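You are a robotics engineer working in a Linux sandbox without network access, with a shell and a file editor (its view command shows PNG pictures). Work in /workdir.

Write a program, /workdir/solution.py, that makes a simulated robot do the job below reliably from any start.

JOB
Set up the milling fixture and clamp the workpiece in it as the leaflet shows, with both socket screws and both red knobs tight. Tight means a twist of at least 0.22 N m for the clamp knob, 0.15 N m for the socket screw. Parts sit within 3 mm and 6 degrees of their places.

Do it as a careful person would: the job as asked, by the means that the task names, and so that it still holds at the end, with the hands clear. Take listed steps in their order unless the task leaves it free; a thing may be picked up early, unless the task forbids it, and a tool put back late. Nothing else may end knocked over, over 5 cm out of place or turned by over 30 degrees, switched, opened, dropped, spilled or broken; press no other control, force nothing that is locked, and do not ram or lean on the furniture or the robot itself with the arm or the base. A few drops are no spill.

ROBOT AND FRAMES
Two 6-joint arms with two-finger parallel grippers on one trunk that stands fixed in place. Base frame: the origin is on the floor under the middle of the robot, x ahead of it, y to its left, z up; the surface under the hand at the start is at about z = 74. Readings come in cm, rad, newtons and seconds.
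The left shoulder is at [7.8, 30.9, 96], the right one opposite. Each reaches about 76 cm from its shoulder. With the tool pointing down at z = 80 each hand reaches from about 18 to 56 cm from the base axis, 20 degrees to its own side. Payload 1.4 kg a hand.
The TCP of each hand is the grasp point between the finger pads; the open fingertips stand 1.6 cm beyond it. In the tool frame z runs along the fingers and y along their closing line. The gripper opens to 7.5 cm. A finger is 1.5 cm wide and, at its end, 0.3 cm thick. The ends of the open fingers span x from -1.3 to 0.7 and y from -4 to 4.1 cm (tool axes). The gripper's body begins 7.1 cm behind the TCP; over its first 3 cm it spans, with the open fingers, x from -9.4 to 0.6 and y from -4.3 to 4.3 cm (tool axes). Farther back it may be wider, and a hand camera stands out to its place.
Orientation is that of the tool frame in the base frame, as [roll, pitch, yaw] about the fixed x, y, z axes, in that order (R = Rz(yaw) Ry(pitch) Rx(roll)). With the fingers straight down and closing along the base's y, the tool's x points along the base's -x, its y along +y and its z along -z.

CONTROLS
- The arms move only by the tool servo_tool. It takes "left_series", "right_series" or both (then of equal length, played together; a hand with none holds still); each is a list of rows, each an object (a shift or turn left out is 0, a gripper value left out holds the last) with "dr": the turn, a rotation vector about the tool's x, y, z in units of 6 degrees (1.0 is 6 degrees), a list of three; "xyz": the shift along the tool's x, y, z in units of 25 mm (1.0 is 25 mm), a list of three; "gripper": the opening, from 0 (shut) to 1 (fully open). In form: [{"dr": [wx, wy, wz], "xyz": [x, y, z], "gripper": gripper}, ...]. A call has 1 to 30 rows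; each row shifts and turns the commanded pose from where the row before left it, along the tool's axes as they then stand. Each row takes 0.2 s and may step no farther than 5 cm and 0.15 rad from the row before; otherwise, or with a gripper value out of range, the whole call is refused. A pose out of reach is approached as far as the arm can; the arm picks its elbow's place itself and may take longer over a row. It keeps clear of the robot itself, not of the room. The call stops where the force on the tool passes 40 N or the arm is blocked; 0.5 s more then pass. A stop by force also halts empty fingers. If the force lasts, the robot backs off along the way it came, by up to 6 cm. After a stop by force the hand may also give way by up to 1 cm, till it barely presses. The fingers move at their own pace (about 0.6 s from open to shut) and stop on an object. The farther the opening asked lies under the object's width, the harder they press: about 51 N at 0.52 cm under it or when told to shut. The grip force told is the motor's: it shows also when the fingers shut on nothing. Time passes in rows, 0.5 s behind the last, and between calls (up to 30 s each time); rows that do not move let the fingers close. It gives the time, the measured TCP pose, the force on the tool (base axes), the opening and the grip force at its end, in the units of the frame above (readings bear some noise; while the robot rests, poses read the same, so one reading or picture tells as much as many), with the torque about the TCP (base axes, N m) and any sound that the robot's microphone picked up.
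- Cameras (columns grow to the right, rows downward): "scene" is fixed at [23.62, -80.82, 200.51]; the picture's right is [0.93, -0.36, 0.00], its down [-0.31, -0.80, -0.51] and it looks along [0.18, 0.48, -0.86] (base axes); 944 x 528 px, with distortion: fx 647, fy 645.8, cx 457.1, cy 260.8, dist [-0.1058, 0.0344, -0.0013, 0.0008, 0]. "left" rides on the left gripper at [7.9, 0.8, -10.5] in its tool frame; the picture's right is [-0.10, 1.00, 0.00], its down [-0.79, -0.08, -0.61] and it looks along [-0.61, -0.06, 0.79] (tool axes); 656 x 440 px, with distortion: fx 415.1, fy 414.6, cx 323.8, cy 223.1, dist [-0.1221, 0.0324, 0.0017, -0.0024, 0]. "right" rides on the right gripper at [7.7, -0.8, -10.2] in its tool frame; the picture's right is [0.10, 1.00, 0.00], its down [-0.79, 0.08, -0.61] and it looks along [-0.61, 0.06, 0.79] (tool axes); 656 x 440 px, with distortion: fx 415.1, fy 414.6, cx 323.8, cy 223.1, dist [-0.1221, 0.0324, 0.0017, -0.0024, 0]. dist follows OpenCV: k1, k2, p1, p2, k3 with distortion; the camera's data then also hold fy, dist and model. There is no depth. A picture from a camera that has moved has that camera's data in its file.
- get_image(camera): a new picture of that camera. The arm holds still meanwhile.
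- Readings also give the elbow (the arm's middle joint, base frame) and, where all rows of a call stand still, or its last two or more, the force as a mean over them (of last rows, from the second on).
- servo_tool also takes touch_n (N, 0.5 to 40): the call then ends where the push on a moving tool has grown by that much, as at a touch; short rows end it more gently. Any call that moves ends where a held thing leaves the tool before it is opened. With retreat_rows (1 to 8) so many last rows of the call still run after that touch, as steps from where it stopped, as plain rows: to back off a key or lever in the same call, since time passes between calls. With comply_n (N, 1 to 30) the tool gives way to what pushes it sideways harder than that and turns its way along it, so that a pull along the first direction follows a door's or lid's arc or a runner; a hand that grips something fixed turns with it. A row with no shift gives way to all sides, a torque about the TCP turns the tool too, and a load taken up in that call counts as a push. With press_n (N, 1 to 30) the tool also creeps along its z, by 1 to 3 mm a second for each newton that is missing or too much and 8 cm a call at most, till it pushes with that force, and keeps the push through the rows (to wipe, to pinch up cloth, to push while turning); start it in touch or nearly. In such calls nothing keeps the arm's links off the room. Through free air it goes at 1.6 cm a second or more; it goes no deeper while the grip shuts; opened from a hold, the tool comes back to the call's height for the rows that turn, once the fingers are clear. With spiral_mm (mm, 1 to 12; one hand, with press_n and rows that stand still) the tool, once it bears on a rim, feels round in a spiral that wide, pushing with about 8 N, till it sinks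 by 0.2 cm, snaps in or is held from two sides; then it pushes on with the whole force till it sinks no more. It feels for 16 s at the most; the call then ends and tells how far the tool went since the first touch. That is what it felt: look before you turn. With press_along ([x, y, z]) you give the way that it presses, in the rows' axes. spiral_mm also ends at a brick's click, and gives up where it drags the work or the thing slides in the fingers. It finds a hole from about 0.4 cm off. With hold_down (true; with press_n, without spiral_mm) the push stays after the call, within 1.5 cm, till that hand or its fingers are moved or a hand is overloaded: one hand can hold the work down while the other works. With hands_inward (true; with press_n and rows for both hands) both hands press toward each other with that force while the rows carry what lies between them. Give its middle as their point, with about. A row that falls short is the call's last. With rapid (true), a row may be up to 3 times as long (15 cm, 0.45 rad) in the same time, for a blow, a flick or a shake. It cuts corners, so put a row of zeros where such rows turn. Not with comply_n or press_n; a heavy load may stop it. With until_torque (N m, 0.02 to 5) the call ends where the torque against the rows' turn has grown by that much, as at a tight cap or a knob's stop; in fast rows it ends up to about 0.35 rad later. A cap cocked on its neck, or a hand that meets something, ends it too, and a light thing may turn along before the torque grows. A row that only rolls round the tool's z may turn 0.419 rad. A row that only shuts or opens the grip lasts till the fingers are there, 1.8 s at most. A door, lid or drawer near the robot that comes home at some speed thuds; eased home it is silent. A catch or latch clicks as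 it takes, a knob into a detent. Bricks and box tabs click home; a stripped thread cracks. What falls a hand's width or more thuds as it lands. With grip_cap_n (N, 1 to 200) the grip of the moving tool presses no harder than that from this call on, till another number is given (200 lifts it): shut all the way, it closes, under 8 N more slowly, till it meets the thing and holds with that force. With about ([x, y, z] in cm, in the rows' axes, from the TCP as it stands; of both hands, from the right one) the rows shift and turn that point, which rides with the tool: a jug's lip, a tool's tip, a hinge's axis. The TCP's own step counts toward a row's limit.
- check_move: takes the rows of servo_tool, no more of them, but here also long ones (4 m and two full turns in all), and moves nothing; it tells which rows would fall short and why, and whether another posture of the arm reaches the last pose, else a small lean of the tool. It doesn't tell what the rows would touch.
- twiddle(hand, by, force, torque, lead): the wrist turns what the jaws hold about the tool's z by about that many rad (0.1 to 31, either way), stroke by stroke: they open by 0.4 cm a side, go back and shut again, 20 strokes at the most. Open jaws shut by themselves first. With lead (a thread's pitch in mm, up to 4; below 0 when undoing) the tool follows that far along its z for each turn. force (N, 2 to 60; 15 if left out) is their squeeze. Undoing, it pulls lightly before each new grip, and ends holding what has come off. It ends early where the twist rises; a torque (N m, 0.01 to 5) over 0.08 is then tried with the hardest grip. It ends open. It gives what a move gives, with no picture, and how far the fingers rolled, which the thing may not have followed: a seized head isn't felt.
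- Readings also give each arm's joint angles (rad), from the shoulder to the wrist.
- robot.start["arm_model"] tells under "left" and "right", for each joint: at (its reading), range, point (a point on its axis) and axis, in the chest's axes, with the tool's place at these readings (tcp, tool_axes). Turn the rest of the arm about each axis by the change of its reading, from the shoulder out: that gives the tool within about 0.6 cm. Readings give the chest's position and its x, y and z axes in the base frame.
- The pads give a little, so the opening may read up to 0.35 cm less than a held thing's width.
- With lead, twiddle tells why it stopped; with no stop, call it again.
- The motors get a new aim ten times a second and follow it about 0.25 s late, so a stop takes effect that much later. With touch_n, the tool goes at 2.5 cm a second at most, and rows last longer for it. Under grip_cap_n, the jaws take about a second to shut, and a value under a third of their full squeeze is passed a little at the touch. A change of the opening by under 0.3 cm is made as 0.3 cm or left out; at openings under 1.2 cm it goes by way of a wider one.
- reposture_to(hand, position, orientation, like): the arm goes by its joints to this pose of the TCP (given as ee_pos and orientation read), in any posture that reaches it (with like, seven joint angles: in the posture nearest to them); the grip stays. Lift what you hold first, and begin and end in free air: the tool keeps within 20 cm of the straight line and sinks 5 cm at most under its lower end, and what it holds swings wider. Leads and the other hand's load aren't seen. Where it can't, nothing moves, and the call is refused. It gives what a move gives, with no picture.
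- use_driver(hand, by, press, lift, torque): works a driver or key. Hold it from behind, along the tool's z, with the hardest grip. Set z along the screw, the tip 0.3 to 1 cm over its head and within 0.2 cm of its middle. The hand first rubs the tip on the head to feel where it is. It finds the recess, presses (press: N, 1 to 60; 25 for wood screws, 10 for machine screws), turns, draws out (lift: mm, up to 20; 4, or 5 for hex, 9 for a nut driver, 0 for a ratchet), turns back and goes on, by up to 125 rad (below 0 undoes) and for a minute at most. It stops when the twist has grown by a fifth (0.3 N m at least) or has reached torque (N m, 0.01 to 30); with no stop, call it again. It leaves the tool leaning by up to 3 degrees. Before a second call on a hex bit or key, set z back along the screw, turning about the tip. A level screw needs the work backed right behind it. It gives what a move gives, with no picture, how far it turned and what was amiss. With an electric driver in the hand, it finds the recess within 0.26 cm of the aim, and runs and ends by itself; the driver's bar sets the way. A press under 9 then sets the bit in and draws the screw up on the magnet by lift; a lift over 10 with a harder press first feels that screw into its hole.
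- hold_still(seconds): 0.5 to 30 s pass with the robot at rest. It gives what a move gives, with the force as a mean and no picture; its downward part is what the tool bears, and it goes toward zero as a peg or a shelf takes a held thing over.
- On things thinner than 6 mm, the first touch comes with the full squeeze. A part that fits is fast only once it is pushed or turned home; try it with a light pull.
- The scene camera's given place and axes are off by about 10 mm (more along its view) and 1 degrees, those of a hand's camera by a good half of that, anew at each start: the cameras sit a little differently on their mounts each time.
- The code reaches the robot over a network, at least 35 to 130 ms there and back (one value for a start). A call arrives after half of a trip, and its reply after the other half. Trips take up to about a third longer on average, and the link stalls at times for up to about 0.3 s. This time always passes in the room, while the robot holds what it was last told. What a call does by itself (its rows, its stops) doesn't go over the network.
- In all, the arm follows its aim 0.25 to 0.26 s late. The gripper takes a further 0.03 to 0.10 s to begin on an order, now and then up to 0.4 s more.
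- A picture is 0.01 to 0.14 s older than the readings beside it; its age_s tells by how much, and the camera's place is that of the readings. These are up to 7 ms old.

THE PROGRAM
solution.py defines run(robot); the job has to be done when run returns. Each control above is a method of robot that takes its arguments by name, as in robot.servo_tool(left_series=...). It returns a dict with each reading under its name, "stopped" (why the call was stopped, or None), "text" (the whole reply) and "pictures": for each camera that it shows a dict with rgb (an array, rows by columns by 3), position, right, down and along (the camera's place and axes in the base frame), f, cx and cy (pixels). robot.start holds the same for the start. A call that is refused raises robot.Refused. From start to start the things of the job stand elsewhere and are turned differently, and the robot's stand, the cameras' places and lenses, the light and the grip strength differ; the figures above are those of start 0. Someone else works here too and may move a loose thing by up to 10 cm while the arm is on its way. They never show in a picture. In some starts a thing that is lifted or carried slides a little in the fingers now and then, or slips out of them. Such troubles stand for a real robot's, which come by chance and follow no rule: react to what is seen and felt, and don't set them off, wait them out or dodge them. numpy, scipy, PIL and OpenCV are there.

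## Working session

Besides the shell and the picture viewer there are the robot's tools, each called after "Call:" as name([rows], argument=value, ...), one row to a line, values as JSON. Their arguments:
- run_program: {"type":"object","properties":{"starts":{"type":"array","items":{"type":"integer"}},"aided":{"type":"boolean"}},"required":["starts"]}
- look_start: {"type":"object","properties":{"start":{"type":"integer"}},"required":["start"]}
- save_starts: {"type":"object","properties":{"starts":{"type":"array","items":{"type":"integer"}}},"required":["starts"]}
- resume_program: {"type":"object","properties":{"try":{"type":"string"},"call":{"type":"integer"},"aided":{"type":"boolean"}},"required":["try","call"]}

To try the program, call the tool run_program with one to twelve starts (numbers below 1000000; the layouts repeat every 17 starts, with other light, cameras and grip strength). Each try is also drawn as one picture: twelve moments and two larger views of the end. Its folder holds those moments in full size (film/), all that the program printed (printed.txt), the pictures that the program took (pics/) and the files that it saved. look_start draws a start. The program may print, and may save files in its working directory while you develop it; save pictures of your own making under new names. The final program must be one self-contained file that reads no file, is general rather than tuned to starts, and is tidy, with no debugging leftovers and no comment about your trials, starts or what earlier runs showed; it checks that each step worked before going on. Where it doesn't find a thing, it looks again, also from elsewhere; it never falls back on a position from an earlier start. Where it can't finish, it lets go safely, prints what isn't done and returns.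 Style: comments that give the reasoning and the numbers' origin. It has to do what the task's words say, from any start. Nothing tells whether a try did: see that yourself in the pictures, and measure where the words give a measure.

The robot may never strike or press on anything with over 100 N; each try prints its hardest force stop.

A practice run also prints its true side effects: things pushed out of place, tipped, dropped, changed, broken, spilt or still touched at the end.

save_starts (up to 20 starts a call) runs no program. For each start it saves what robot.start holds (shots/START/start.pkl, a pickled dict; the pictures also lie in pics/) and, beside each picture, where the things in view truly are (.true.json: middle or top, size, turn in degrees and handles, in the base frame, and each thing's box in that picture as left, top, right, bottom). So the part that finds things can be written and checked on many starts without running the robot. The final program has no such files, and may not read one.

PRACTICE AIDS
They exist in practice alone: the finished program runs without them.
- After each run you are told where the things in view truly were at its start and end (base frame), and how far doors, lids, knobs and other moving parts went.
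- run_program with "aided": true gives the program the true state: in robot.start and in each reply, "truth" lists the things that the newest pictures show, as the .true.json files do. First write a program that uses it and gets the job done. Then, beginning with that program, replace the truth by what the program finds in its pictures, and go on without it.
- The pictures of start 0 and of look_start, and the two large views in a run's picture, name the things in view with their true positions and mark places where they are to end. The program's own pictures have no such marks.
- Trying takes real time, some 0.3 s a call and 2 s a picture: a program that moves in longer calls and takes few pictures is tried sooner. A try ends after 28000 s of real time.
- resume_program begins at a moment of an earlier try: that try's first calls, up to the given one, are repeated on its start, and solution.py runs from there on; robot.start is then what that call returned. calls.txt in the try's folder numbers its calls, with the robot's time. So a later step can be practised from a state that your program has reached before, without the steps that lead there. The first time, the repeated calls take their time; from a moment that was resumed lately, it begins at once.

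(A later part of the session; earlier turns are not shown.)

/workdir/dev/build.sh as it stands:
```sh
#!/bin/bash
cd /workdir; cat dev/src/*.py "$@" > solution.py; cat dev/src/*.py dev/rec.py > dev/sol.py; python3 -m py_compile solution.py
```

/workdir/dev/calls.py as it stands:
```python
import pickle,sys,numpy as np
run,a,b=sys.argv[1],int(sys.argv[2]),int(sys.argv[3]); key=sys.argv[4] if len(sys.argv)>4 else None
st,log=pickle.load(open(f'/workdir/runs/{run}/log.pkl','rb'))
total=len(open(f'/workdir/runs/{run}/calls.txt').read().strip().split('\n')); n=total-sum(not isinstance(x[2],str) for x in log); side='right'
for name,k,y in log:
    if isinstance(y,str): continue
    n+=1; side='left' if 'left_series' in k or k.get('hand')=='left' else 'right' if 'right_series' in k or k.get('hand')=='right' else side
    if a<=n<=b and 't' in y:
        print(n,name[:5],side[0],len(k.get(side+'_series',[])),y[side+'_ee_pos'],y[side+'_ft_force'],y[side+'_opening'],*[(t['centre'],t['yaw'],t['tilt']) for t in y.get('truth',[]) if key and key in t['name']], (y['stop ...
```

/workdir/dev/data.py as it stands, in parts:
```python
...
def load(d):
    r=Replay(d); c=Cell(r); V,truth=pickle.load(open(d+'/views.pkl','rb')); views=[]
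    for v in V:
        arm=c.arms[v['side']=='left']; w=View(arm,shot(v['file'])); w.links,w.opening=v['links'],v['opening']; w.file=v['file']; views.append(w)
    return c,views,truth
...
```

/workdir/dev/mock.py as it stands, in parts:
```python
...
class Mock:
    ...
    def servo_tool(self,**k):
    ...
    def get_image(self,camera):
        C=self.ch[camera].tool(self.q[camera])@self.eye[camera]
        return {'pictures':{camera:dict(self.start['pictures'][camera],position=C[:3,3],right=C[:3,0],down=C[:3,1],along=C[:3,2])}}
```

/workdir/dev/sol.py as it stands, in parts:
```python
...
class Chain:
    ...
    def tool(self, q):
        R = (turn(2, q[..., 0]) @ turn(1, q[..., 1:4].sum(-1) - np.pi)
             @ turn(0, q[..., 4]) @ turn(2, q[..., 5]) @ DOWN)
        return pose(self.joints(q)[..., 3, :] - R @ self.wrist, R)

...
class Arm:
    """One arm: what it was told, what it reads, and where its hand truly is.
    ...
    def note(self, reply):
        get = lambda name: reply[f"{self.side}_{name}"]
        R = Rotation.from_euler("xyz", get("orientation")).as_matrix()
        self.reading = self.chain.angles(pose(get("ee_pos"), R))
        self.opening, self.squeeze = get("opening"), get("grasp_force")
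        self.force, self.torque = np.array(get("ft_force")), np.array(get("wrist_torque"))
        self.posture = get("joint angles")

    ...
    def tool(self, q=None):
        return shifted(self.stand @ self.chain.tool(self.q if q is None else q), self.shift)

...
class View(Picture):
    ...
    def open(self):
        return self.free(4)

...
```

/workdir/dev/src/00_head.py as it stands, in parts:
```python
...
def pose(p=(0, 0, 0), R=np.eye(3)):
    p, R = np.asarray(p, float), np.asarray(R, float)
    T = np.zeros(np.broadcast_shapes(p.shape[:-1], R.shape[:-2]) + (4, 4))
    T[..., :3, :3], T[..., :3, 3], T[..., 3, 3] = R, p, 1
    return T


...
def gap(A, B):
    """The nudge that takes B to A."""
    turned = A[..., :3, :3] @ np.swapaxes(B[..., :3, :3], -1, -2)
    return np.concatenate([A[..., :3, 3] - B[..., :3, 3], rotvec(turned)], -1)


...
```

```bash
cd /workdir && python3 dev/t7.py 026_start4 921 929; python3 dev/calls.py 026_start4 921 929 ball; cat > dev/t8.py <<'E'
from data import *
st,log=pickle.load(open('/workdir/runs/026_start4/log.pkl','rb'))
class R: start=st
for s in ('left','right'):
    arm=Arm(R,s); m=st['arm_model'][s]; print(arm.chain.lengths.round(3),arm.chain.wrist.round(3),arm.chain.base.round(3),arm.chain.low,arm.chain.high)
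    if s=='left': print(m)
    Q=[];P=[];J=[]
    for name,k,y in log:
        if isinstance(y,str) or 't' not in y: continue
        arm.note(y); Q.append(arm.reading); J.append(y[s+'_joint angles']); P.append(pose(np.array(y[s+'_ee_pos']),Rotation.from_euler('xyz',y[s+'_orientation']).as_matrix()))
    Q,J,P=map(np.array,(Q,J,P)); J=J[:,[0,1,3,4,5,6]]
    _,i=np.unique(J,axis=0,return_index=True); Q,J,P=Q[i],J[i],P[i]
    sg=np.sign([np.corrcoef(Q[:,k],J[:,k])[0,1] for k in range(6)]); off=np.median(Q-J*sg,0); print(sg,off.round(4),np.std(Q-J*sg,0).round(4))
    ch=arm.chain
    def res(x):
        ch.lengths=x[:4]; ch.wrist=x[4:7]; ch.base=x[7:10]
        return (gap(ch.tool(J*sg+x[10:]),P)*[1,1,1,20,20,20]).ravel()
    x0=np.r_[ch.lengths,ch.wrist,ch.base,off]; print('rms0',res(x0).reshape(-1,6).std(0).round(3))
    r=least_squares(res,x0); print((r.x-x0).round(3),r.x.round(4),r.fun.reshape(-1,6).std(0).round(3))
print({tuple(y['chest position']) for _,_,y in log if not isinstance(y,str) and 't' in y})
E
sed -i '1a np.set_printoptions(precision=4)' dev/t8.py; python3 dev/t8.py 2>&1 | cut -c1-900
```

```text
922 servo r [-1.16  0.1   1.35  1.63 -0.03 -0.08] [  1   6 -33  41  25  14] 1.585 
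923 servo l [1.1  0.16 1.53 1.36 0.05 0.02] [ 10 -13 -12  28 -20 -16] 1.766 
924 servo l [1.12 0.12 1.32 1.62 0.04 0.01] [ 10  -6 -11  11 -18 -13] 1.562 
925 servo r [0.56 0.42 1.72 0.86 0.3  0.85] [  6 -44   0   4  29  29] 1.96 
926 servo r [0.92 0.44 1.74 0.81 0.38 1.06] [ 8 -9 -1  8 22 19] 1.977 
927 servo r [0.92 0.48 1.76 0.75 0.38 1.06] [ 10 -10   5   0  19   4] 1.995 heard: thud
922 servo r 1 [16.43, -54.73, 101.04] [0.0, 0.3, -0.9] 2.95 ([26.4, 0.5, 76.1], 107.0, 0) 
923 servo l 30 [18.64, 56.19, 94.85] [-1.1, -0.4, -1.0] 3.84 ([26.4, 0.5, 76.1], 107.0, 0) 
924 servo l 3 [17.33, 55.15, 101.25] [0.0, -0.2, -1.9] 3.84 ([26.4, 0.5, 76.1], 107.0, 0) 
925 servo r 30 [34.47, -10.04, 82.28] [1.2, 2.4, -0.3] 2.95 ([26.4, 0.5, 76.1], 107.0, 0) 
926 servo r 7 [25.51, -0.02, 81.34] [-0.1, 0.1, 1.0] 2.95 ([26.4, 0.5, 76.1], 107.0, 0) 
927 servo r 5 [25.53, -0.01, 79.65] [0.5, 0.7, 1.8] 2.95 ([11.7, -0.7, 14.8], 109.0, 98) 
928 hold_ r 0 [25.52, 0.02, 79.62] [0.4, 0.1, 0.9] 2.95 ([11.9, -0.7, 14.8], 116.0, 90) 
[ 2.003 26.394 25.226  7.399] [ -4.397   0.003 -16.624] [ 5.97 29.99 96.02] [-3.0194 -1.5361  0.12   -1.2958 -1.5358 -2.0596] [2.5831 2.0593 2.8143 1.776  1.536  2.0594]
{'at': [0.82973, 0.40876, 0.0, 1.28386, 1.42698, 1.58581, 0.81175], 'range': [[-2.58309, 3.01942], [-1.53589, 2.05949], [0.0, 0.0], [0.03491, 3.05433], [-1.53589, 1.53589], [0.03491, 3.10669], [-2.05949, 2.05949]], 'point': [[6.0, 30.0, -4.09], [7.35, 28.52, 0.0], [7.35, 28.52, 0.0], [14.43, 20.78, 24.22], [31.34, 2.3, 27.2], [34.12, -0.73, 19.89], [31.54, 2.16, 16.28]], 'axis': [[0.0, 0.0, -1.0], [0.7378, 0.675, 0.0], [0.0, 0.0, 0.0], [0.7378, 0.675, 0.0], [0.7378, 0.675, 0.0], [0.6748, -0.7376, 0.0221], [-0.026, 0.0061, 0.9996]], 'slides': [False, False, False, False, False, False, False], 'tcp': [27.49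, 2.16, 3.07], 'tool_axes': [[-0.9995, 0.0178, -0.0261], [0.018, 0.9998, -0.0056], [0.026, -0.0061, -0.9996]]}
[-1.  1.  1.  1.  1.  1.] [-0.      0.001  -0.2404  0.2396 -1.5709  0.0001] [0.0009 0.0011 0.0018 0.0013 0.0009 0.0011]
rms0 [0.026 0.032 0.031 0.021 0.021 0.021]
[ 0.011 -0.001 -0.003  0.012 -0.002 -0.003 -0.002  0.032  0.01  -0.005  0.    -0.001  0.001  0.     0.    -0.   ] [  2.014   26.3928  25.2224   7.4107  -4.3992  -0.0006 -16.6254   6.0017  29.9999  96.0147   0.      -0.0004  -0.2394   0.2399  -1.5708   0.    ] [0.025 0.027 0.028 0.021 0.021 0.021]
[ 2.    26.399 25.221  7.403] [ -4.407   0.003 -16.63 ] [  5.97 -30.01  96.02] [-2.5829 -1.5356  0.12   -1.2956 -1.5359 -2.0596] [3.0196 2.0598 2.8136 1.7762 1.5359 2.0594]
[ 1.  1.  1.  1. -1. -1.] [ 0.0002  0.0014 -0.2416  0.2402  1.5708 -0.0002] [0.0009 0.0011 0.0018 0.0014 0.0009 0.0011]
rms0 [0.028 0.032 0.031 0.019 0.021 0.021]
[ 0.011  0.002 -0.003 -0.011  0.009 -0.006 -0.001  0.028  0.009 -0.04  -0.    -0.002  0.001  0.     0.     0.   ] [  2.011   26.401   25.2183   7.3922  -4.3982  -0.0025 -16.6307   5.9976 -30.0014  95.9799   0.      -0.0002  -0.2402   0.2405   1.5708  -0.    ] [0.027 0.028 0.029 0.019 0.021 0.021]
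{(-0.04, -0.01, 96.02), (-0.03, -0.02, 96.02), (-0.02, -0.0, 96.02), (-0.01, -0.0, 96.02), (-0.02, -0.01, 96.02), (-0.04, -0.02, 96.02), (-0.03, -0.0, 96.02), (-0.03, -0.01, 96.02), (-0.06, -0.01, 96.02), (-0.05, -0.0, 96.02), (-0.05, -0.01, 96.02), (-0.04, -0.0, 96.02)}
```

```bash
cd /workdir && python3 - <<'E'
import pickle,glob
print([tuple(pickle.load(open(f,'rb'))['chest position']) for f in sorted(glob.glob('shots/*/start.pkl'))])
E
cat > dev/e11.py <<'E'
def run(robot):
    st,log=pickle.load(open('/workdir/runs/026_start4/log.pkl','rb'))
    log=[x for x in log if not isinstance(x[2],str)]
    robot.get_image(camera='right')
    for r in log[926][1]['right_series']:
        y=robot.servo_tool(right_series=[r]); robot.get_image(camera='right')
        print(y['right_ee_pos'],[(t['centre'],t['tilt']) for t in y['truth'] if 'ball' in t['name']])
E
dev/build.sh dev/rec.py dev/e11.py
```

```text
[(-0.01, -0.0, 95.99), (0.01, 0.0, 95.99), (-0.01, 0.01, 96.02), (0.01, 0.0, 95.99), (0.01, -0.02, 96.0), (0.01, 0.01, 96.0), (0.0, -0.01, 96.0), (-0.01, 0.01, 96.0), (0.01, -0.0, 96.0), (-0.01, 0.01, 96.0), (-0.01, -0.02, 95.99), (-0.03, -0.01, 96.02), (0.02, 0.01, 96.0), (0.0, -0.0, 95.99), (-0.0, -0.0, 96.0), (-0.0, -0.0, 95.99), (0.0, 0.0, 96.02)]
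```

Call:
resume_program(try="026_start4", call=926, aided=true)

```text
start 4: the program ran to its end; ended at 1486 s after 11 calls; force stops 0; side effects: none; picture: runs/027_start4/film.png
truly, at the start (base frame, cm): rest button middle [61.3, 13.2, 75.2], turned 100.0 degrees; shoulder pin middle [33.3, 5.3, 75.9], turned 175.0 degrees; shoulder pin middle [52.3, 21.8, 75.9], turned -83.0 degrees; heel post middle [29.3, 5.6, 76.1], turned 91.0 degrees; heel post middle [24.0, 4.1, 76.1], turned -130.0 degrees; tooling ball middle [26.4, 0.5, 76.1], turned 107.0 degrees; aluminum workpiece middle [51.4, 12.2, 74.9], turned -47.0 degrees; strap clamp middle [26.7, -8.2, 74.6], turned -78.0 degrees; thick washer middle [58.9, -23.0, 74.4], turned -52.0 degrees; strap clamp middle [37.0, -62.4, 74.6], turned 28.0 degrees; thick washer middle [42.5, -39.0, 74.4], turned 105.0 degrees; setting block middle [44.0, -29.3, 74.8], turned 10.0 degrees; clamp knob middle [30.2, -47.4, 75.2], turned 160.0 degrees; clamp knob middle [27.7, -23.8, 75.2], turned 19.0 degrees; socket screw middle [46.0, -53.1, 74.5], turned -29.0 degrees; socket screw middle [32.9, -28.4, 74.5], turned -140.0 degrees
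truly, at the end (base frame, cm): rest button middle [43.2, -13.8, 76.0], turned 100.0 degrees; shoulder pin middle [43.2, -6.2, 76.7], turned 158.0 degrees; heel post middle [29.3, 5.6, 76.1], turned 91.0 degrees; heel post middle [24.0, 4.1, 76.1], turned -130.0 degrees; tooling ball middle [26.4, 0.5, 76.1], turned 107.0 degrees; aluminum workpiece middle [51.4, 12.2, 74.9], turned -47.0 degrees; strap clamp middle [26.6, -8.4, 74.6], turned -80.0 degrees; thick washer middle [58.9, -23.0, 74.4], turned -52.0 degrees; strap clamp middle [37.0, -62.4, 74.6], turned 28.0 degrees; thick washer middle [42.5, -39.0, 74.4], turned 105.0 degrees; setting block middle [49.7, -4.9, 76.8], turned 138.0 degrees; clamp knob middle [27.7, -23.8, 75.2], turned 19.0 degrees; socket screw middle [48.3, -3.6, 77.4], turned -148.0 degrees; socket screw middle [51.1, -6.0, 76.9], turned -50.0 degrees; plug block middle [35.0, 20.0, 75.0], turned -90.0 degrees
[25.22, -0.36, 80.1] [([26.4, 0.5, 76.1], 0)]
[25.35, -0.16, 79.82] [([26.4, 0.5, 76.1], 1)]
[25.47, -0.06, 79.59] [([26.4, 0.5, 76.1], 0)]
[25.5, 0.05, 79.56] [([26.4, 0.5, 76.1], 0)]
[25.49, 0.05, 79.55] [([26.4, 0.5, 76.1], 0)]
```

```bash
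cd /workdir && ls && ls dev dev/src && wc -l dev/src/*
```

```text
__pycache__
dev
pics
runs
shots
solution.py
start0
v
dev:
D.pkl
D2.pkl
D3.pkl
an1.py
an2.py
ba.py
build.sh
c1.py
c2.py
c3.py
c4.py
c5.py
c6.py
c7.py
c8.py
calls.py
data.py
e1.py
e10.py
e11.py
e12.py
e2.py
e3.py
e4.py
e5.py
e6.py
e7.py
e8.py
e9.py
ed.py
getviews.py
kid.py
kid2.py
kid3.py
kid4.py
lg.sh
lib0.py
lib1.py
mock.py
p7.py
p7b.py
p8.py
p9.py
pl.py
pose.py
rec.py
replay.py
sheet.py
sights.pkl
sights2.pkl
sol.py
src
t1.py
t2.py
t3.py
t4.py
t5.py
t6.py
t7.py
t8.py
t9.py
tip.py
tips.pkl
truth.py
u.py

dev/src:
00_head.py
10_chain.py
20_arm.py
30_view.py
40_shapes.py
50_calib.py
55_fit.py
60_find.py
70_plan.py
72_grips.py
75_cell.py
78_moves.py
80_hands.py
85_turn.py
90_job.py
   107 dev/src/00_head.py
    96 dev/src/10_chain.py
   229 dev/src/20_arm.py
   176 dev/src/30_view.py
   227 dev/src/40_shapes.py
   146 dev/src/50_calib.py
   196 dev/src/55_fit.py
   111 dev/src/60_find.py
    76 dev/src/70_plan.py
   130 dev/src/72_grips.py
   201 dev/src/75_cell.py
    89 dev/src/78_moves.py
   219 dev/src/80_hands.py
   119 dev/src/85_turn.py
   102 dev/src/90_job.py
  2224 total
```

```bash
cd /workdir && cat dev/src/00_head.py dev/src/10_chain.py dev/src/20_arm.py
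```

```text
"""Set up the milling fixture and clamp the workpiece, in the leaflet's order."""
import contextlib
import functools
import itertools

import cv2
import numpy as np
from scipy.optimize import least_squares
from scipy.spatial import ConvexHull
from scipy.spatial.transform import Rotation

cv2.setNumThreads(1)
EX, EY, EZ = np.eye(3)
DOWN = np.diag([-1., 1., -1.])      # fingers down, closing along y, camera toward the robot
rad = np.radians


class Trouble(Exception):
    """A step didn't work; the message says which."""


class NoWay(Trouble):
    """The arm can't get to a pose without touching something."""


class Dropped(Trouble):
    """The part has slipped out of the fingers."""


# --------------------------------------------------------------------------- poses
# A pose is a 4 x 4 matrix; most helpers also take stacks of them.

def turn(axis, angle):
    """Rotation matrices about coordinate axis 0, 1 or 2."""
    angle = np.asarray(angle, float)
    i, j = (axis + 1) % 3, (axis + 2) % 3
    R = np.zeros(angle.shape + (3, 3))
    R[..., axis, axis] = 1
    R[..., i, i] = R[..., j, j] = np.cos(angle)
    R[..., j, i] = np.sin(angle)
    R[..., i, j] = -np.sin(angle)
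    return R


def rot(vector):
    return Rotation.from_rotvec(vector).as_matrix()


def rotvec(R):
    return Rotation.from_matrix(R).as_rotvec()


def pose(p=(0, 0, 0), R=np.eye(3)):
    p, R = np.asarray(p, float), np.asarray(R, float)
    T = np.zeros(np.broadcast_shapes(p.shape[:-1], R.shape[:-2]) + (4, 4))
    T[..., :3, :3], T[..., :3, 3], T[..., 3, 3] = R, p, 1
    return T


def inv(T):
    R = np.swapaxes(T[..., :3, :3], -1, -2)
    return pose(-(R @ T[..., :3, 3:])[..., 0], R)


def apply(T, X):
    """Points X (n x 3) carried by the pose or poses T."""
    return np.asarray(X, float) @ np.swapaxes(T[..., :3, :3], -1, -2) + T[..., None, :3, 3]


def shifted(T, d):
    return pose(T[..., :3, 3] + d, T[..., :3, :3])


def nudged(T, v):
    """T shifted by v[:3] and turned about its own origin by v[3:], in the outer axes."""
    return pose(T[:3, 3] + v[:3], rot(v[3:]) @ T[:3, :3])


def gap(A, B):
    """The nudge that takes B to A."""
    turned = A[..., :3, :3] @ np.swapaxes(B[..., :3, :3], -1, -2)
    return np.concatenate([A[..., :3, 3] - B[..., :3, 3], rotvec(turned)], -1)


def about(point, R):
    """The motion that turns by R about a point."""
    return pose(point - R @ point, R)


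def norm(v):
    return np.linalg.norm(v, axis=-1)


def unit(v):
    v = np.asarray(v, float)
    return v / np.maximum(norm(v), 1e-12)[..., None]


def wrap(angle, period=2 * np.pi):
    return (angle + period / 2) % period - period / 2


def attitude(heading, tilt, roll=0.):
    """Tool axes: fingers down, rolled, then tipped forward along a heading (rad)."""
    return turn(2, heading) @ turn(1, -np.asarray(tilt)) @ turn(2, roll) @ DOWN


# --------------------------------------------------------------------------- arm geometry

class Chain:
    """Closed-form kinematics of one arm, with lengths taken from robot.start["arm_model"].

    The angles used here are the same for both arms: heading, three pitches in the arm's
    plane, a swing out of that plane and the roll. The last two axes meet in one point.
    """

    def __init__(self, model, chest):
        real = [i for i, a in enumerate(model["axis"]) if norm(np.array(a)) > .5]
        point = np.array(model["point"])[real] + chest
        axis = unit(np.array(model["axis"])[real])
        tool = pose(model["tcp"] + chest, rot(rotvec(np.array(model["tool_axes"]).T)))
        self.base = np.r_[point[0, :2], point[1, 2]]
        wrist = point[4] + axis[4] * ((point[5] - point[4]) @ axis[4])
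        self.lengths = norm(np.diff([self.base, *point[1:4], wrist], axis=0))
        self.wrist = apply(inv(tool), [wrist])[0]
        now = self.angles(tool)
        sign = np.sign((self.axes(now)[1] * axis).sum(1))
        ends = now[:, None] + sign[:, None] * (np.array(model["range"])[real]
                                               - np.array(model["at"])[real, None])
        self.low, self.high = ends.min(1), ends.max(1)
        self.low[2] = .12       # the elbow stays bent: stretched, a pose no longer fixes its angle

    def joints(self, q):
        """Shoulder, elbow, wrist-pitch and wrist points for the angles q (... x 6)."""
        lean = np.cumsum(q[..., 1:4], -1)
        zero = np.zeros(q.shape[:-1] + (1,))
        out = self.lengths[0] + np.concatenate([zero, np.cumsum(self.lengths[1:] * np.sin(lean), -1)], -1)
        up = np.concatenate([zero, np.cumsum(self.lengths[1:] * np.cos(lean), -1)], -1)
        return self.base + np.stack([out * np.cos(q[..., :1]), out * np.sin(q[..., :1]), up], -1)

    def tool(self, q):
        R = (turn(2, q[..., 0]) @ turn(1, q[..., 1:4].sum(-1) - np.pi)
             @ turn(0, q[..., 4]) @ turn(2, q[..., 5]) @ DOWN)
        return pose(self.joints(q)[..., 3, :] - R @ self.wrist, R)

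    def angles(self, T):
        """The elbow-up angles for tool poses T; the elbow is 0 where they lie too far."""
        offset, upper, fore, last = self.lengths
        w = apply(T, [self.wrist])[..., 0, :] - self.base
        heading = np.arctan2(w[..., 1], w[..., 0])
        M = turn(2, -heading) @ T[..., :3, :3] @ DOWN
        pitch = np.arctan2(M[..., 0, 2], M[..., 2, 2])
        out = norm(w[..., :2]) - offset + last * np.sin(pitch)
        up = w[..., 2] + last * np.cos(pitch)
        elbow = np.arccos(np.clip((out ** 2 + up ** 2 - upper ** 2 - fore ** 2) / (2 * upper * fore), -1, 1))
        shoulder = np.arctan2(out, up) - np.arctan2(fore * np.sin(elbow), upper + fore * np.cos(elbow))
        return np.stack([heading, shoulder, elbow, pitch + np.pi - shoulder - elbow,
                         np.arcsin(np.clip(-M[..., 1, 2], -1, 1)),
                         np.arctan2(M[..., 1, 0], M[..., 1, 1])], -1)

    def raised(self, q, rise):
        """The angles with the hand `rise` cm higher; drawn in or tipped where they must be."""
        _, upper, fore, _ = self.lengths
        out = upper * np.sin(q[..., 1]) + fore * np.sin(q[..., 1] + q[..., 2])
        up = upper * np.cos(q[..., 1]) + fore * np.cos(q[..., 1] + q[..., 2]) + rise
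        bend = np.clip((out ** 2 + up ** 2 - upper ** 2 - fore ** 2) / (2 * upper * fore), -.9, 1)
        elbow = np.maximum(np.arccos(bend), np.minimum(q[..., 2], .3))
        along, across = upper + fore * np.cos(elbow), fore * np.sin(elbow)
        shoulder = np.arccos(np.clip(up / np.hypot(along, across), -1, 1)) - np.arctan2(across, along)
        pitch = np.clip(q[..., 1:4].sum(-1) - shoulder - elbow, np.minimum(q[..., 3], self.low[3] + .1),
                        np.maximum(q[..., 3], self.high[3] - .1))
        q = np.array(np.broadcast_to(q, elbow.shape + (6,)))
        q[..., 1:4] = np.stack([shoulder, elbow, pitch], -1)
        return q

    def slack(self, q):
        """How far the joint nearest to its end still is from it (rad)."""
        return np.minimum(q - self.low, self.high - q).min(-1)

    def axes(self, q):
        """A point on each joint's axis, and its direction."""
        P = self.joints(q)
        plane = turn(2, q[0]) @ turn(1, q[1:4].sum() - np.pi)
        return (np.array([self.base, P[0], P[1], P[2], P[3], P[3]]),
                np.array([EZ, plane[:, 1], plane[:, 1], plane[:, 1], plane[:, 0],
                          (plane @ turn(0, q[4]))[:, 2]]))

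    def jacobian(self, q, point):
        """Speed of a point of the hand (cm) and its turning, for each joint's speed."""
        at, along = self.axes(q)
        return np.vstack([np.cross(along, point - at).T, along.T])

    def levers(self, q):
        """How far the arm's weight hangs out beyond each pitch joint (m); it loads the gears."""
        lean = np.cumsum(q[..., 1:4], -1)
        reach = self.lengths[1:] * np.sin(lean) / 100
        hand = reach[..., 2] * (1 + 1.3 * np.cos(q[..., 4]))
        zero = 0 * hand
        return np.stack([zero, 1.4 * reach[..., 0] + reach[..., 1] + .6 * hand,
                         reach[..., 1] + .6 * hand, .6 * hand,
                         .06 * np.sin(q[..., 4]) * np.cos(lean[..., 2]), zero], -1)


# --------------------------------------------------------------------------- moving an arm
# All poses are in the plate's frame: origin on its top, midway between the two studs.

TABLE = -2.                 # the plate's top lies 2 cm over the table
FULL_OPENING = 7.5
# Friction keeps a joint behind its command (rad), the more the farther the arm hangs out.
DRAG = np.array([6.5, 9, 4, 20, 18, 15]) * 1e-3
DRAG_PER_LEVER = np.array([0, 47, 50, 40, 0, 0]) * 1e-3
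SAG_PER_LEVER = np.array([0, 13, 0, 0, 0, 0]) * 1e-3
# A link stays behind the motor that pushes it: by its gear's play and by a share of the command's lead.
PLAY = np.array([2.3, 0, 0, 0, .7, 0]) * 1e-3
GIVE = np.array([.13, .055, .017, .042, .11, .09])
EASE = np.array([0, .35, .35, .35, .3, .3])                 # how far across its dead band a resting joint is eased
LEAST_STEP = np.array([2.5, 5, 5, 1.5, 1.5, 5]) * 1e-3      # smaller steps aren't worth a try


class Arm:
    """One arm: what it was told, what it reads, and where its hand truly is.

    Joint angles are true ones, unless they are called readings or aims.
    """

    def __init__(self, robot, side):
        start = robot.start
        self.robot, self.side = robot, side
        self.chain = Chain(start["arm_model"][side], np.array(start["chest position"]))
        self.out = np.sign(self.chain.base[1])          # +1 on the left, -1 on the right
        # The calibration refines these four; the task gives the table's height as 74 cm.
        self.stand = pose([0, 0, TABLE - 74])
        self.zero, self.flex = np.zeros(6), np.zeros(6)
        self.shift = np.zeros(3)                        # what a close picture showed the calibration to miss here
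        self.note(start)
        self.given_eye = self.eye = inv(self.chain.tool(self.reading)) @ camera_pose(start["pictures"][side])
        self.aim = self.goal = self.reading
        self.way = np.zeros(6)                          # the direction each joint last went
        self.trim = np.zeros((2, 6))                    # what the friction model misses here, down and up
        self.in_step = False                            # whether the robot's command is known
        self.held = self.grasp = self.width = None      # the part in the hand, its pose there, its width
        self.failures = []                              # tool poses at which something went wrong
        self.table = None                               # the table's colour in this hand's pictures

    def note(self, reply):
        get = lambda name: reply[f"{self.side}_{name}"]
        R = Rotation.from_euler("xyz", get("orientation")).as_matrix()
        self.reading = self.chain.angles(pose(get("ee_pos"), R))
        self.opening, self.squeeze = get("opening"), get("grasp_force")
        self.force, self.torque = np.array(get("ft_force")), np.array(get("wrist_torque"))
        self.posture = get("joint angles")

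    def links(self):
        lead = self.aim - self.reading
        return self.reading - GIVE * lead - PLAY * np.tanh(lead / .0015)

    def true(self, links):
        return links + self.zero + self.flex * self.chain.levers(links)

    @property
    def q(self):
        return self.true(self.links())

    @property
    def goal(self):
        """Where the last motion was meant to end; kept as readings, to outlast a calibration."""
        return self.true(self.goal_links)

    @goal.setter
    def goal(self, q):
        self.goal_links = q - self.zero - self.flex * self.chain.levers(q - self.zero)

    def tool(self, q=None):
        return shifted(self.stand @ self.chain.tool(self.q if q is None else q), self.shift)

    def angles(self, T):
        return self.chain.angles(inv(self.stand) @ shifted(T, -self.shift))

    def part(self):
        return self.tool() @ self.grasp

    def slack(self, q):
        return self.chain.slack(q - self.zero)

    def command(self, q, way):
        """The aim that brings the joints to q when they arrive in the directions `way`."""
        lever = self.chain.levers(q - self.zero)
        drag = (DRAG + DRAG_PER_LEVER * abs(lever)) * (1 + GIVE) + PLAY
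        return q - self.zero - (self.flex + SAG_PER_LEVER) * lever + way * drag + np.where(way > 0, *self.trim[::-1])

    def send(self, aims, pace=4.5, opening=None, **options):
        """Run the aims as servo rows of `pace` cm at most; tells whether a stop ended them."""
        path = [self.aim]
        for aim in np.clip(aims, self.chain.low + .005, self.chain.high - .005):
            for count in itertools.count(1):
                steps = np.linspace(path[-1], aim, count + 1)
                T = self.chain.tool(steps)
                step = gap(T[1:], T[:-1])
                if norm(step[:, :3]).max() < pace and norm(step[:, 3:]).max() < .14:
                    break
            path += list(steps[1:])
        T = self.chain.tool(np.array(path))
        rows = [{"xyz": (d[:3, 3] / 2.5).tolist(), "dr": (rotvec(d[:3, :3]) / rad(6)).tolist()}
                for d in inv(T[:-1]) @ T[1:]]
        if opening is not None:
            rows[0]["gripper"] = float(np.clip(opening / FULL_OPENING, 0, 1))
        for first in range(0, len(rows), 30):
            reply = self.robot.servo_tool(**{self.side + "_series": rows[first:first + 30]}, **options)
            self.note(reply)
            if reply["stopped"] or "commanded pose" in reply["text"]:
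                # The robot has put its command about where the tool is.
                self.aim, self.in_step = self.reading, False
                self.goal, self.way = self.q, np.zeros(6)
                self.check_hold("left the tool" in reply["text"])
                return True
            self.aim = path[min(first + 30, len(rows))]
            self.check_hold()
        return False

    def check_hold(self, gone=False):
        """Shut fingers that have lost their part close farther."""
        if self.held and (gone or self.opening < self.width - .6):
            raise Dropped(f"the {self.held.shape.name} slipped out of the fingers")

    def resync(self):
        """In free air, make the robot's command equal to the one tracked here."""
        if not self.in_step:
            T = self.chain.tool(self.aim)
            try:
                self.note(self.robot.reposture_to(
                    hand=self.side, position=T[:3, 3].tolist(), like=self.posture,
                    orientation=Rotation.from_matrix(T[:3, :3]).as_euler("xyz").tolist()))
                self.in_step = True
            except self.robot.Refused:
                pass

    def follow(self, path, **options):
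        """Go through joint angles, each aim ahead of its joint by that joint's friction."""
        aims = []
        for q in path:
            way = np.where(abs(q - self.goal) > 1e-3, np.sign(q - self.goal), self.way)
            if (way != self.way).any():
                aims.append(self.command(self.goal, way))
            aims.append(self.command(q, way))
            self.goal, self.way = q, way
        return self.send(aims, **options)

    def line(self, T, step=1.):
        """Joint angles along the straight way from the present goal to the pose T."""
        start = self.tool(self.goal)
        whole = gap(T, start)
        count = int(max(norm(whole[:3]) / step, norm(whole[3:]) / .1)) + 1
        return self.angles(np.array([nudged(start, whole * k / count) for k in range(1, count + 1)]))

    def step(self, change, rows=1, learn=True):
        """Move some joints a little from where they are. The others are eased, or they would creep on."""
        moving = abs(change) > LEAST_STEP
        self.way = np.where(moving, np.sign(change), self.way)
        ramp = np.linspace(self.q, self.q + change, rows + 1)[np.r_[rows == 1:rows + 1, rows, rows]]
        eased = np.where(EASE, (1 - EASE) * self.command(self.q, self.way) + EASE * self.command(self.q, -self.way), self.aim)
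        stopped = self.send(np.where(moving, self.command(ramp, self.way), eased))
        if learn and not stopped:
            short = np.clip(self.aim - self.command(self.q, self.way), -.012, .012) * moving
            self.trim[(self.way > 0).astype(int), np.arange(6)] += short * np.where(short * self.way > 0, .9, .5)
        self.goal = self.q
        return stopped

    def slide(self, T, **options):
        """Go slowly and straight to a pose nearby."""
        change = self.angles(T) - self.q
        return self.step(change, int(norm(gap(T, self.tool())[:3]) / .45) + 1, **options)

    def poise(self, T, point, height, within=.05, yaw=.03):
        """Hover so that the shoulder alone would bring a point of the hand down to where T has it.

        One joint's arc is exact, however much it sticks and slips. The wrist, which takes the
        finest steps, aims that arc; the large joints help only where it would tilt the hand
        by over 1.5 degrees. The aim is to be `within` cm, the heading within `yaw` rad.
        """
        target = self.angles(T)
        J = self.chain.jacobian(target, apply(inv(self.stand), [point])[0])
        rise = np.eye(6)[1] / J[2, 1]
        weights = np.diag([1, 1, 1, .4, .4, within / yaw]) @ J
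        wrist = [1, 3, 4, 5]
        for attempt in range(16):
            off = self.q - target
            over = J[2] @ off
            miss = J @ (off - rise * over)
            change = np.zeros(6)
            change[wrist] = np.linalg.lstsq(weights[:, wrist], -weights @ off, rcond=None)[0]
            ease = 1 + max(attempt - 4, 0) * .15
            DEV['poise'] = (attempt, miss[:2].round(2), (miss[3:] * 57).round(1), round(over, 2))
            if norm((J @ (off + change))[3:]) > .026 * ease or over > height + 1:
                change = (rise * (height + .2) - off) * .9
            elif norm(miss[:2]) > within * ease or abs(miss[5]) > yaw * ease:
                change[1] = 0
                change *= .85
                if over + J[2] @ change < height / 2:
                    change = rise * (height - over - J[2] @ change)
            else:
                return
            if self.step(change):
                raise Trouble("the hand met something on its way")

    def lower(self, point, z):
        """Bring a point that rides with the hand down to the height z, by the shoulder alone."""
        slope = self.chain.jacobian(self.q, apply(inv(self.stand), [point])[0])[2, 1]
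        self.step(np.eye(6)[1] * (z - point[2]) / slope, int(abs(z - point[2]) / .3) + 1, False)

    def wiggle(self, size):
        """Swing the two soft wrist joints once round a circle of `size` rad, and come back."""
        aim, angle = self.aim, np.arange(1, 11) * np.pi / 4
        aims = np.tile(aim - self.way * DRAG * [0, 0, 0, 1, 1, 0], (10, 1))
        aims[:, 3:5] += size * np.c_[np.cos(angle), 1.3 * np.sin(angle)]
        return self.send(np.vstack([aims, aim, aim]))

    def grip(self, opening, force=200):
        """Move the fingers to an opening (cm), pressing with `force` N at most."""
        reply = self.robot.servo_tool(
            **{self.side + "_series": [{"gripper": float(np.clip(opening / FULL_OPENING, 0, 1))}]},
            grip_cap_n=force)
        self.note(reply)
        return self.opening

    def look(self):
        """A picture, once the soft joints have come to rest: it is older than its readings."""
        self.note(self.robot.hold_still(seconds=.9))
        shot = self.robot.get_image(camera=self.side)["pictures"][self.side]
        self.reading = self.chain.angles(camera_pose(shot) @ inv(self.given_eye))
        return View(self, shot)
```

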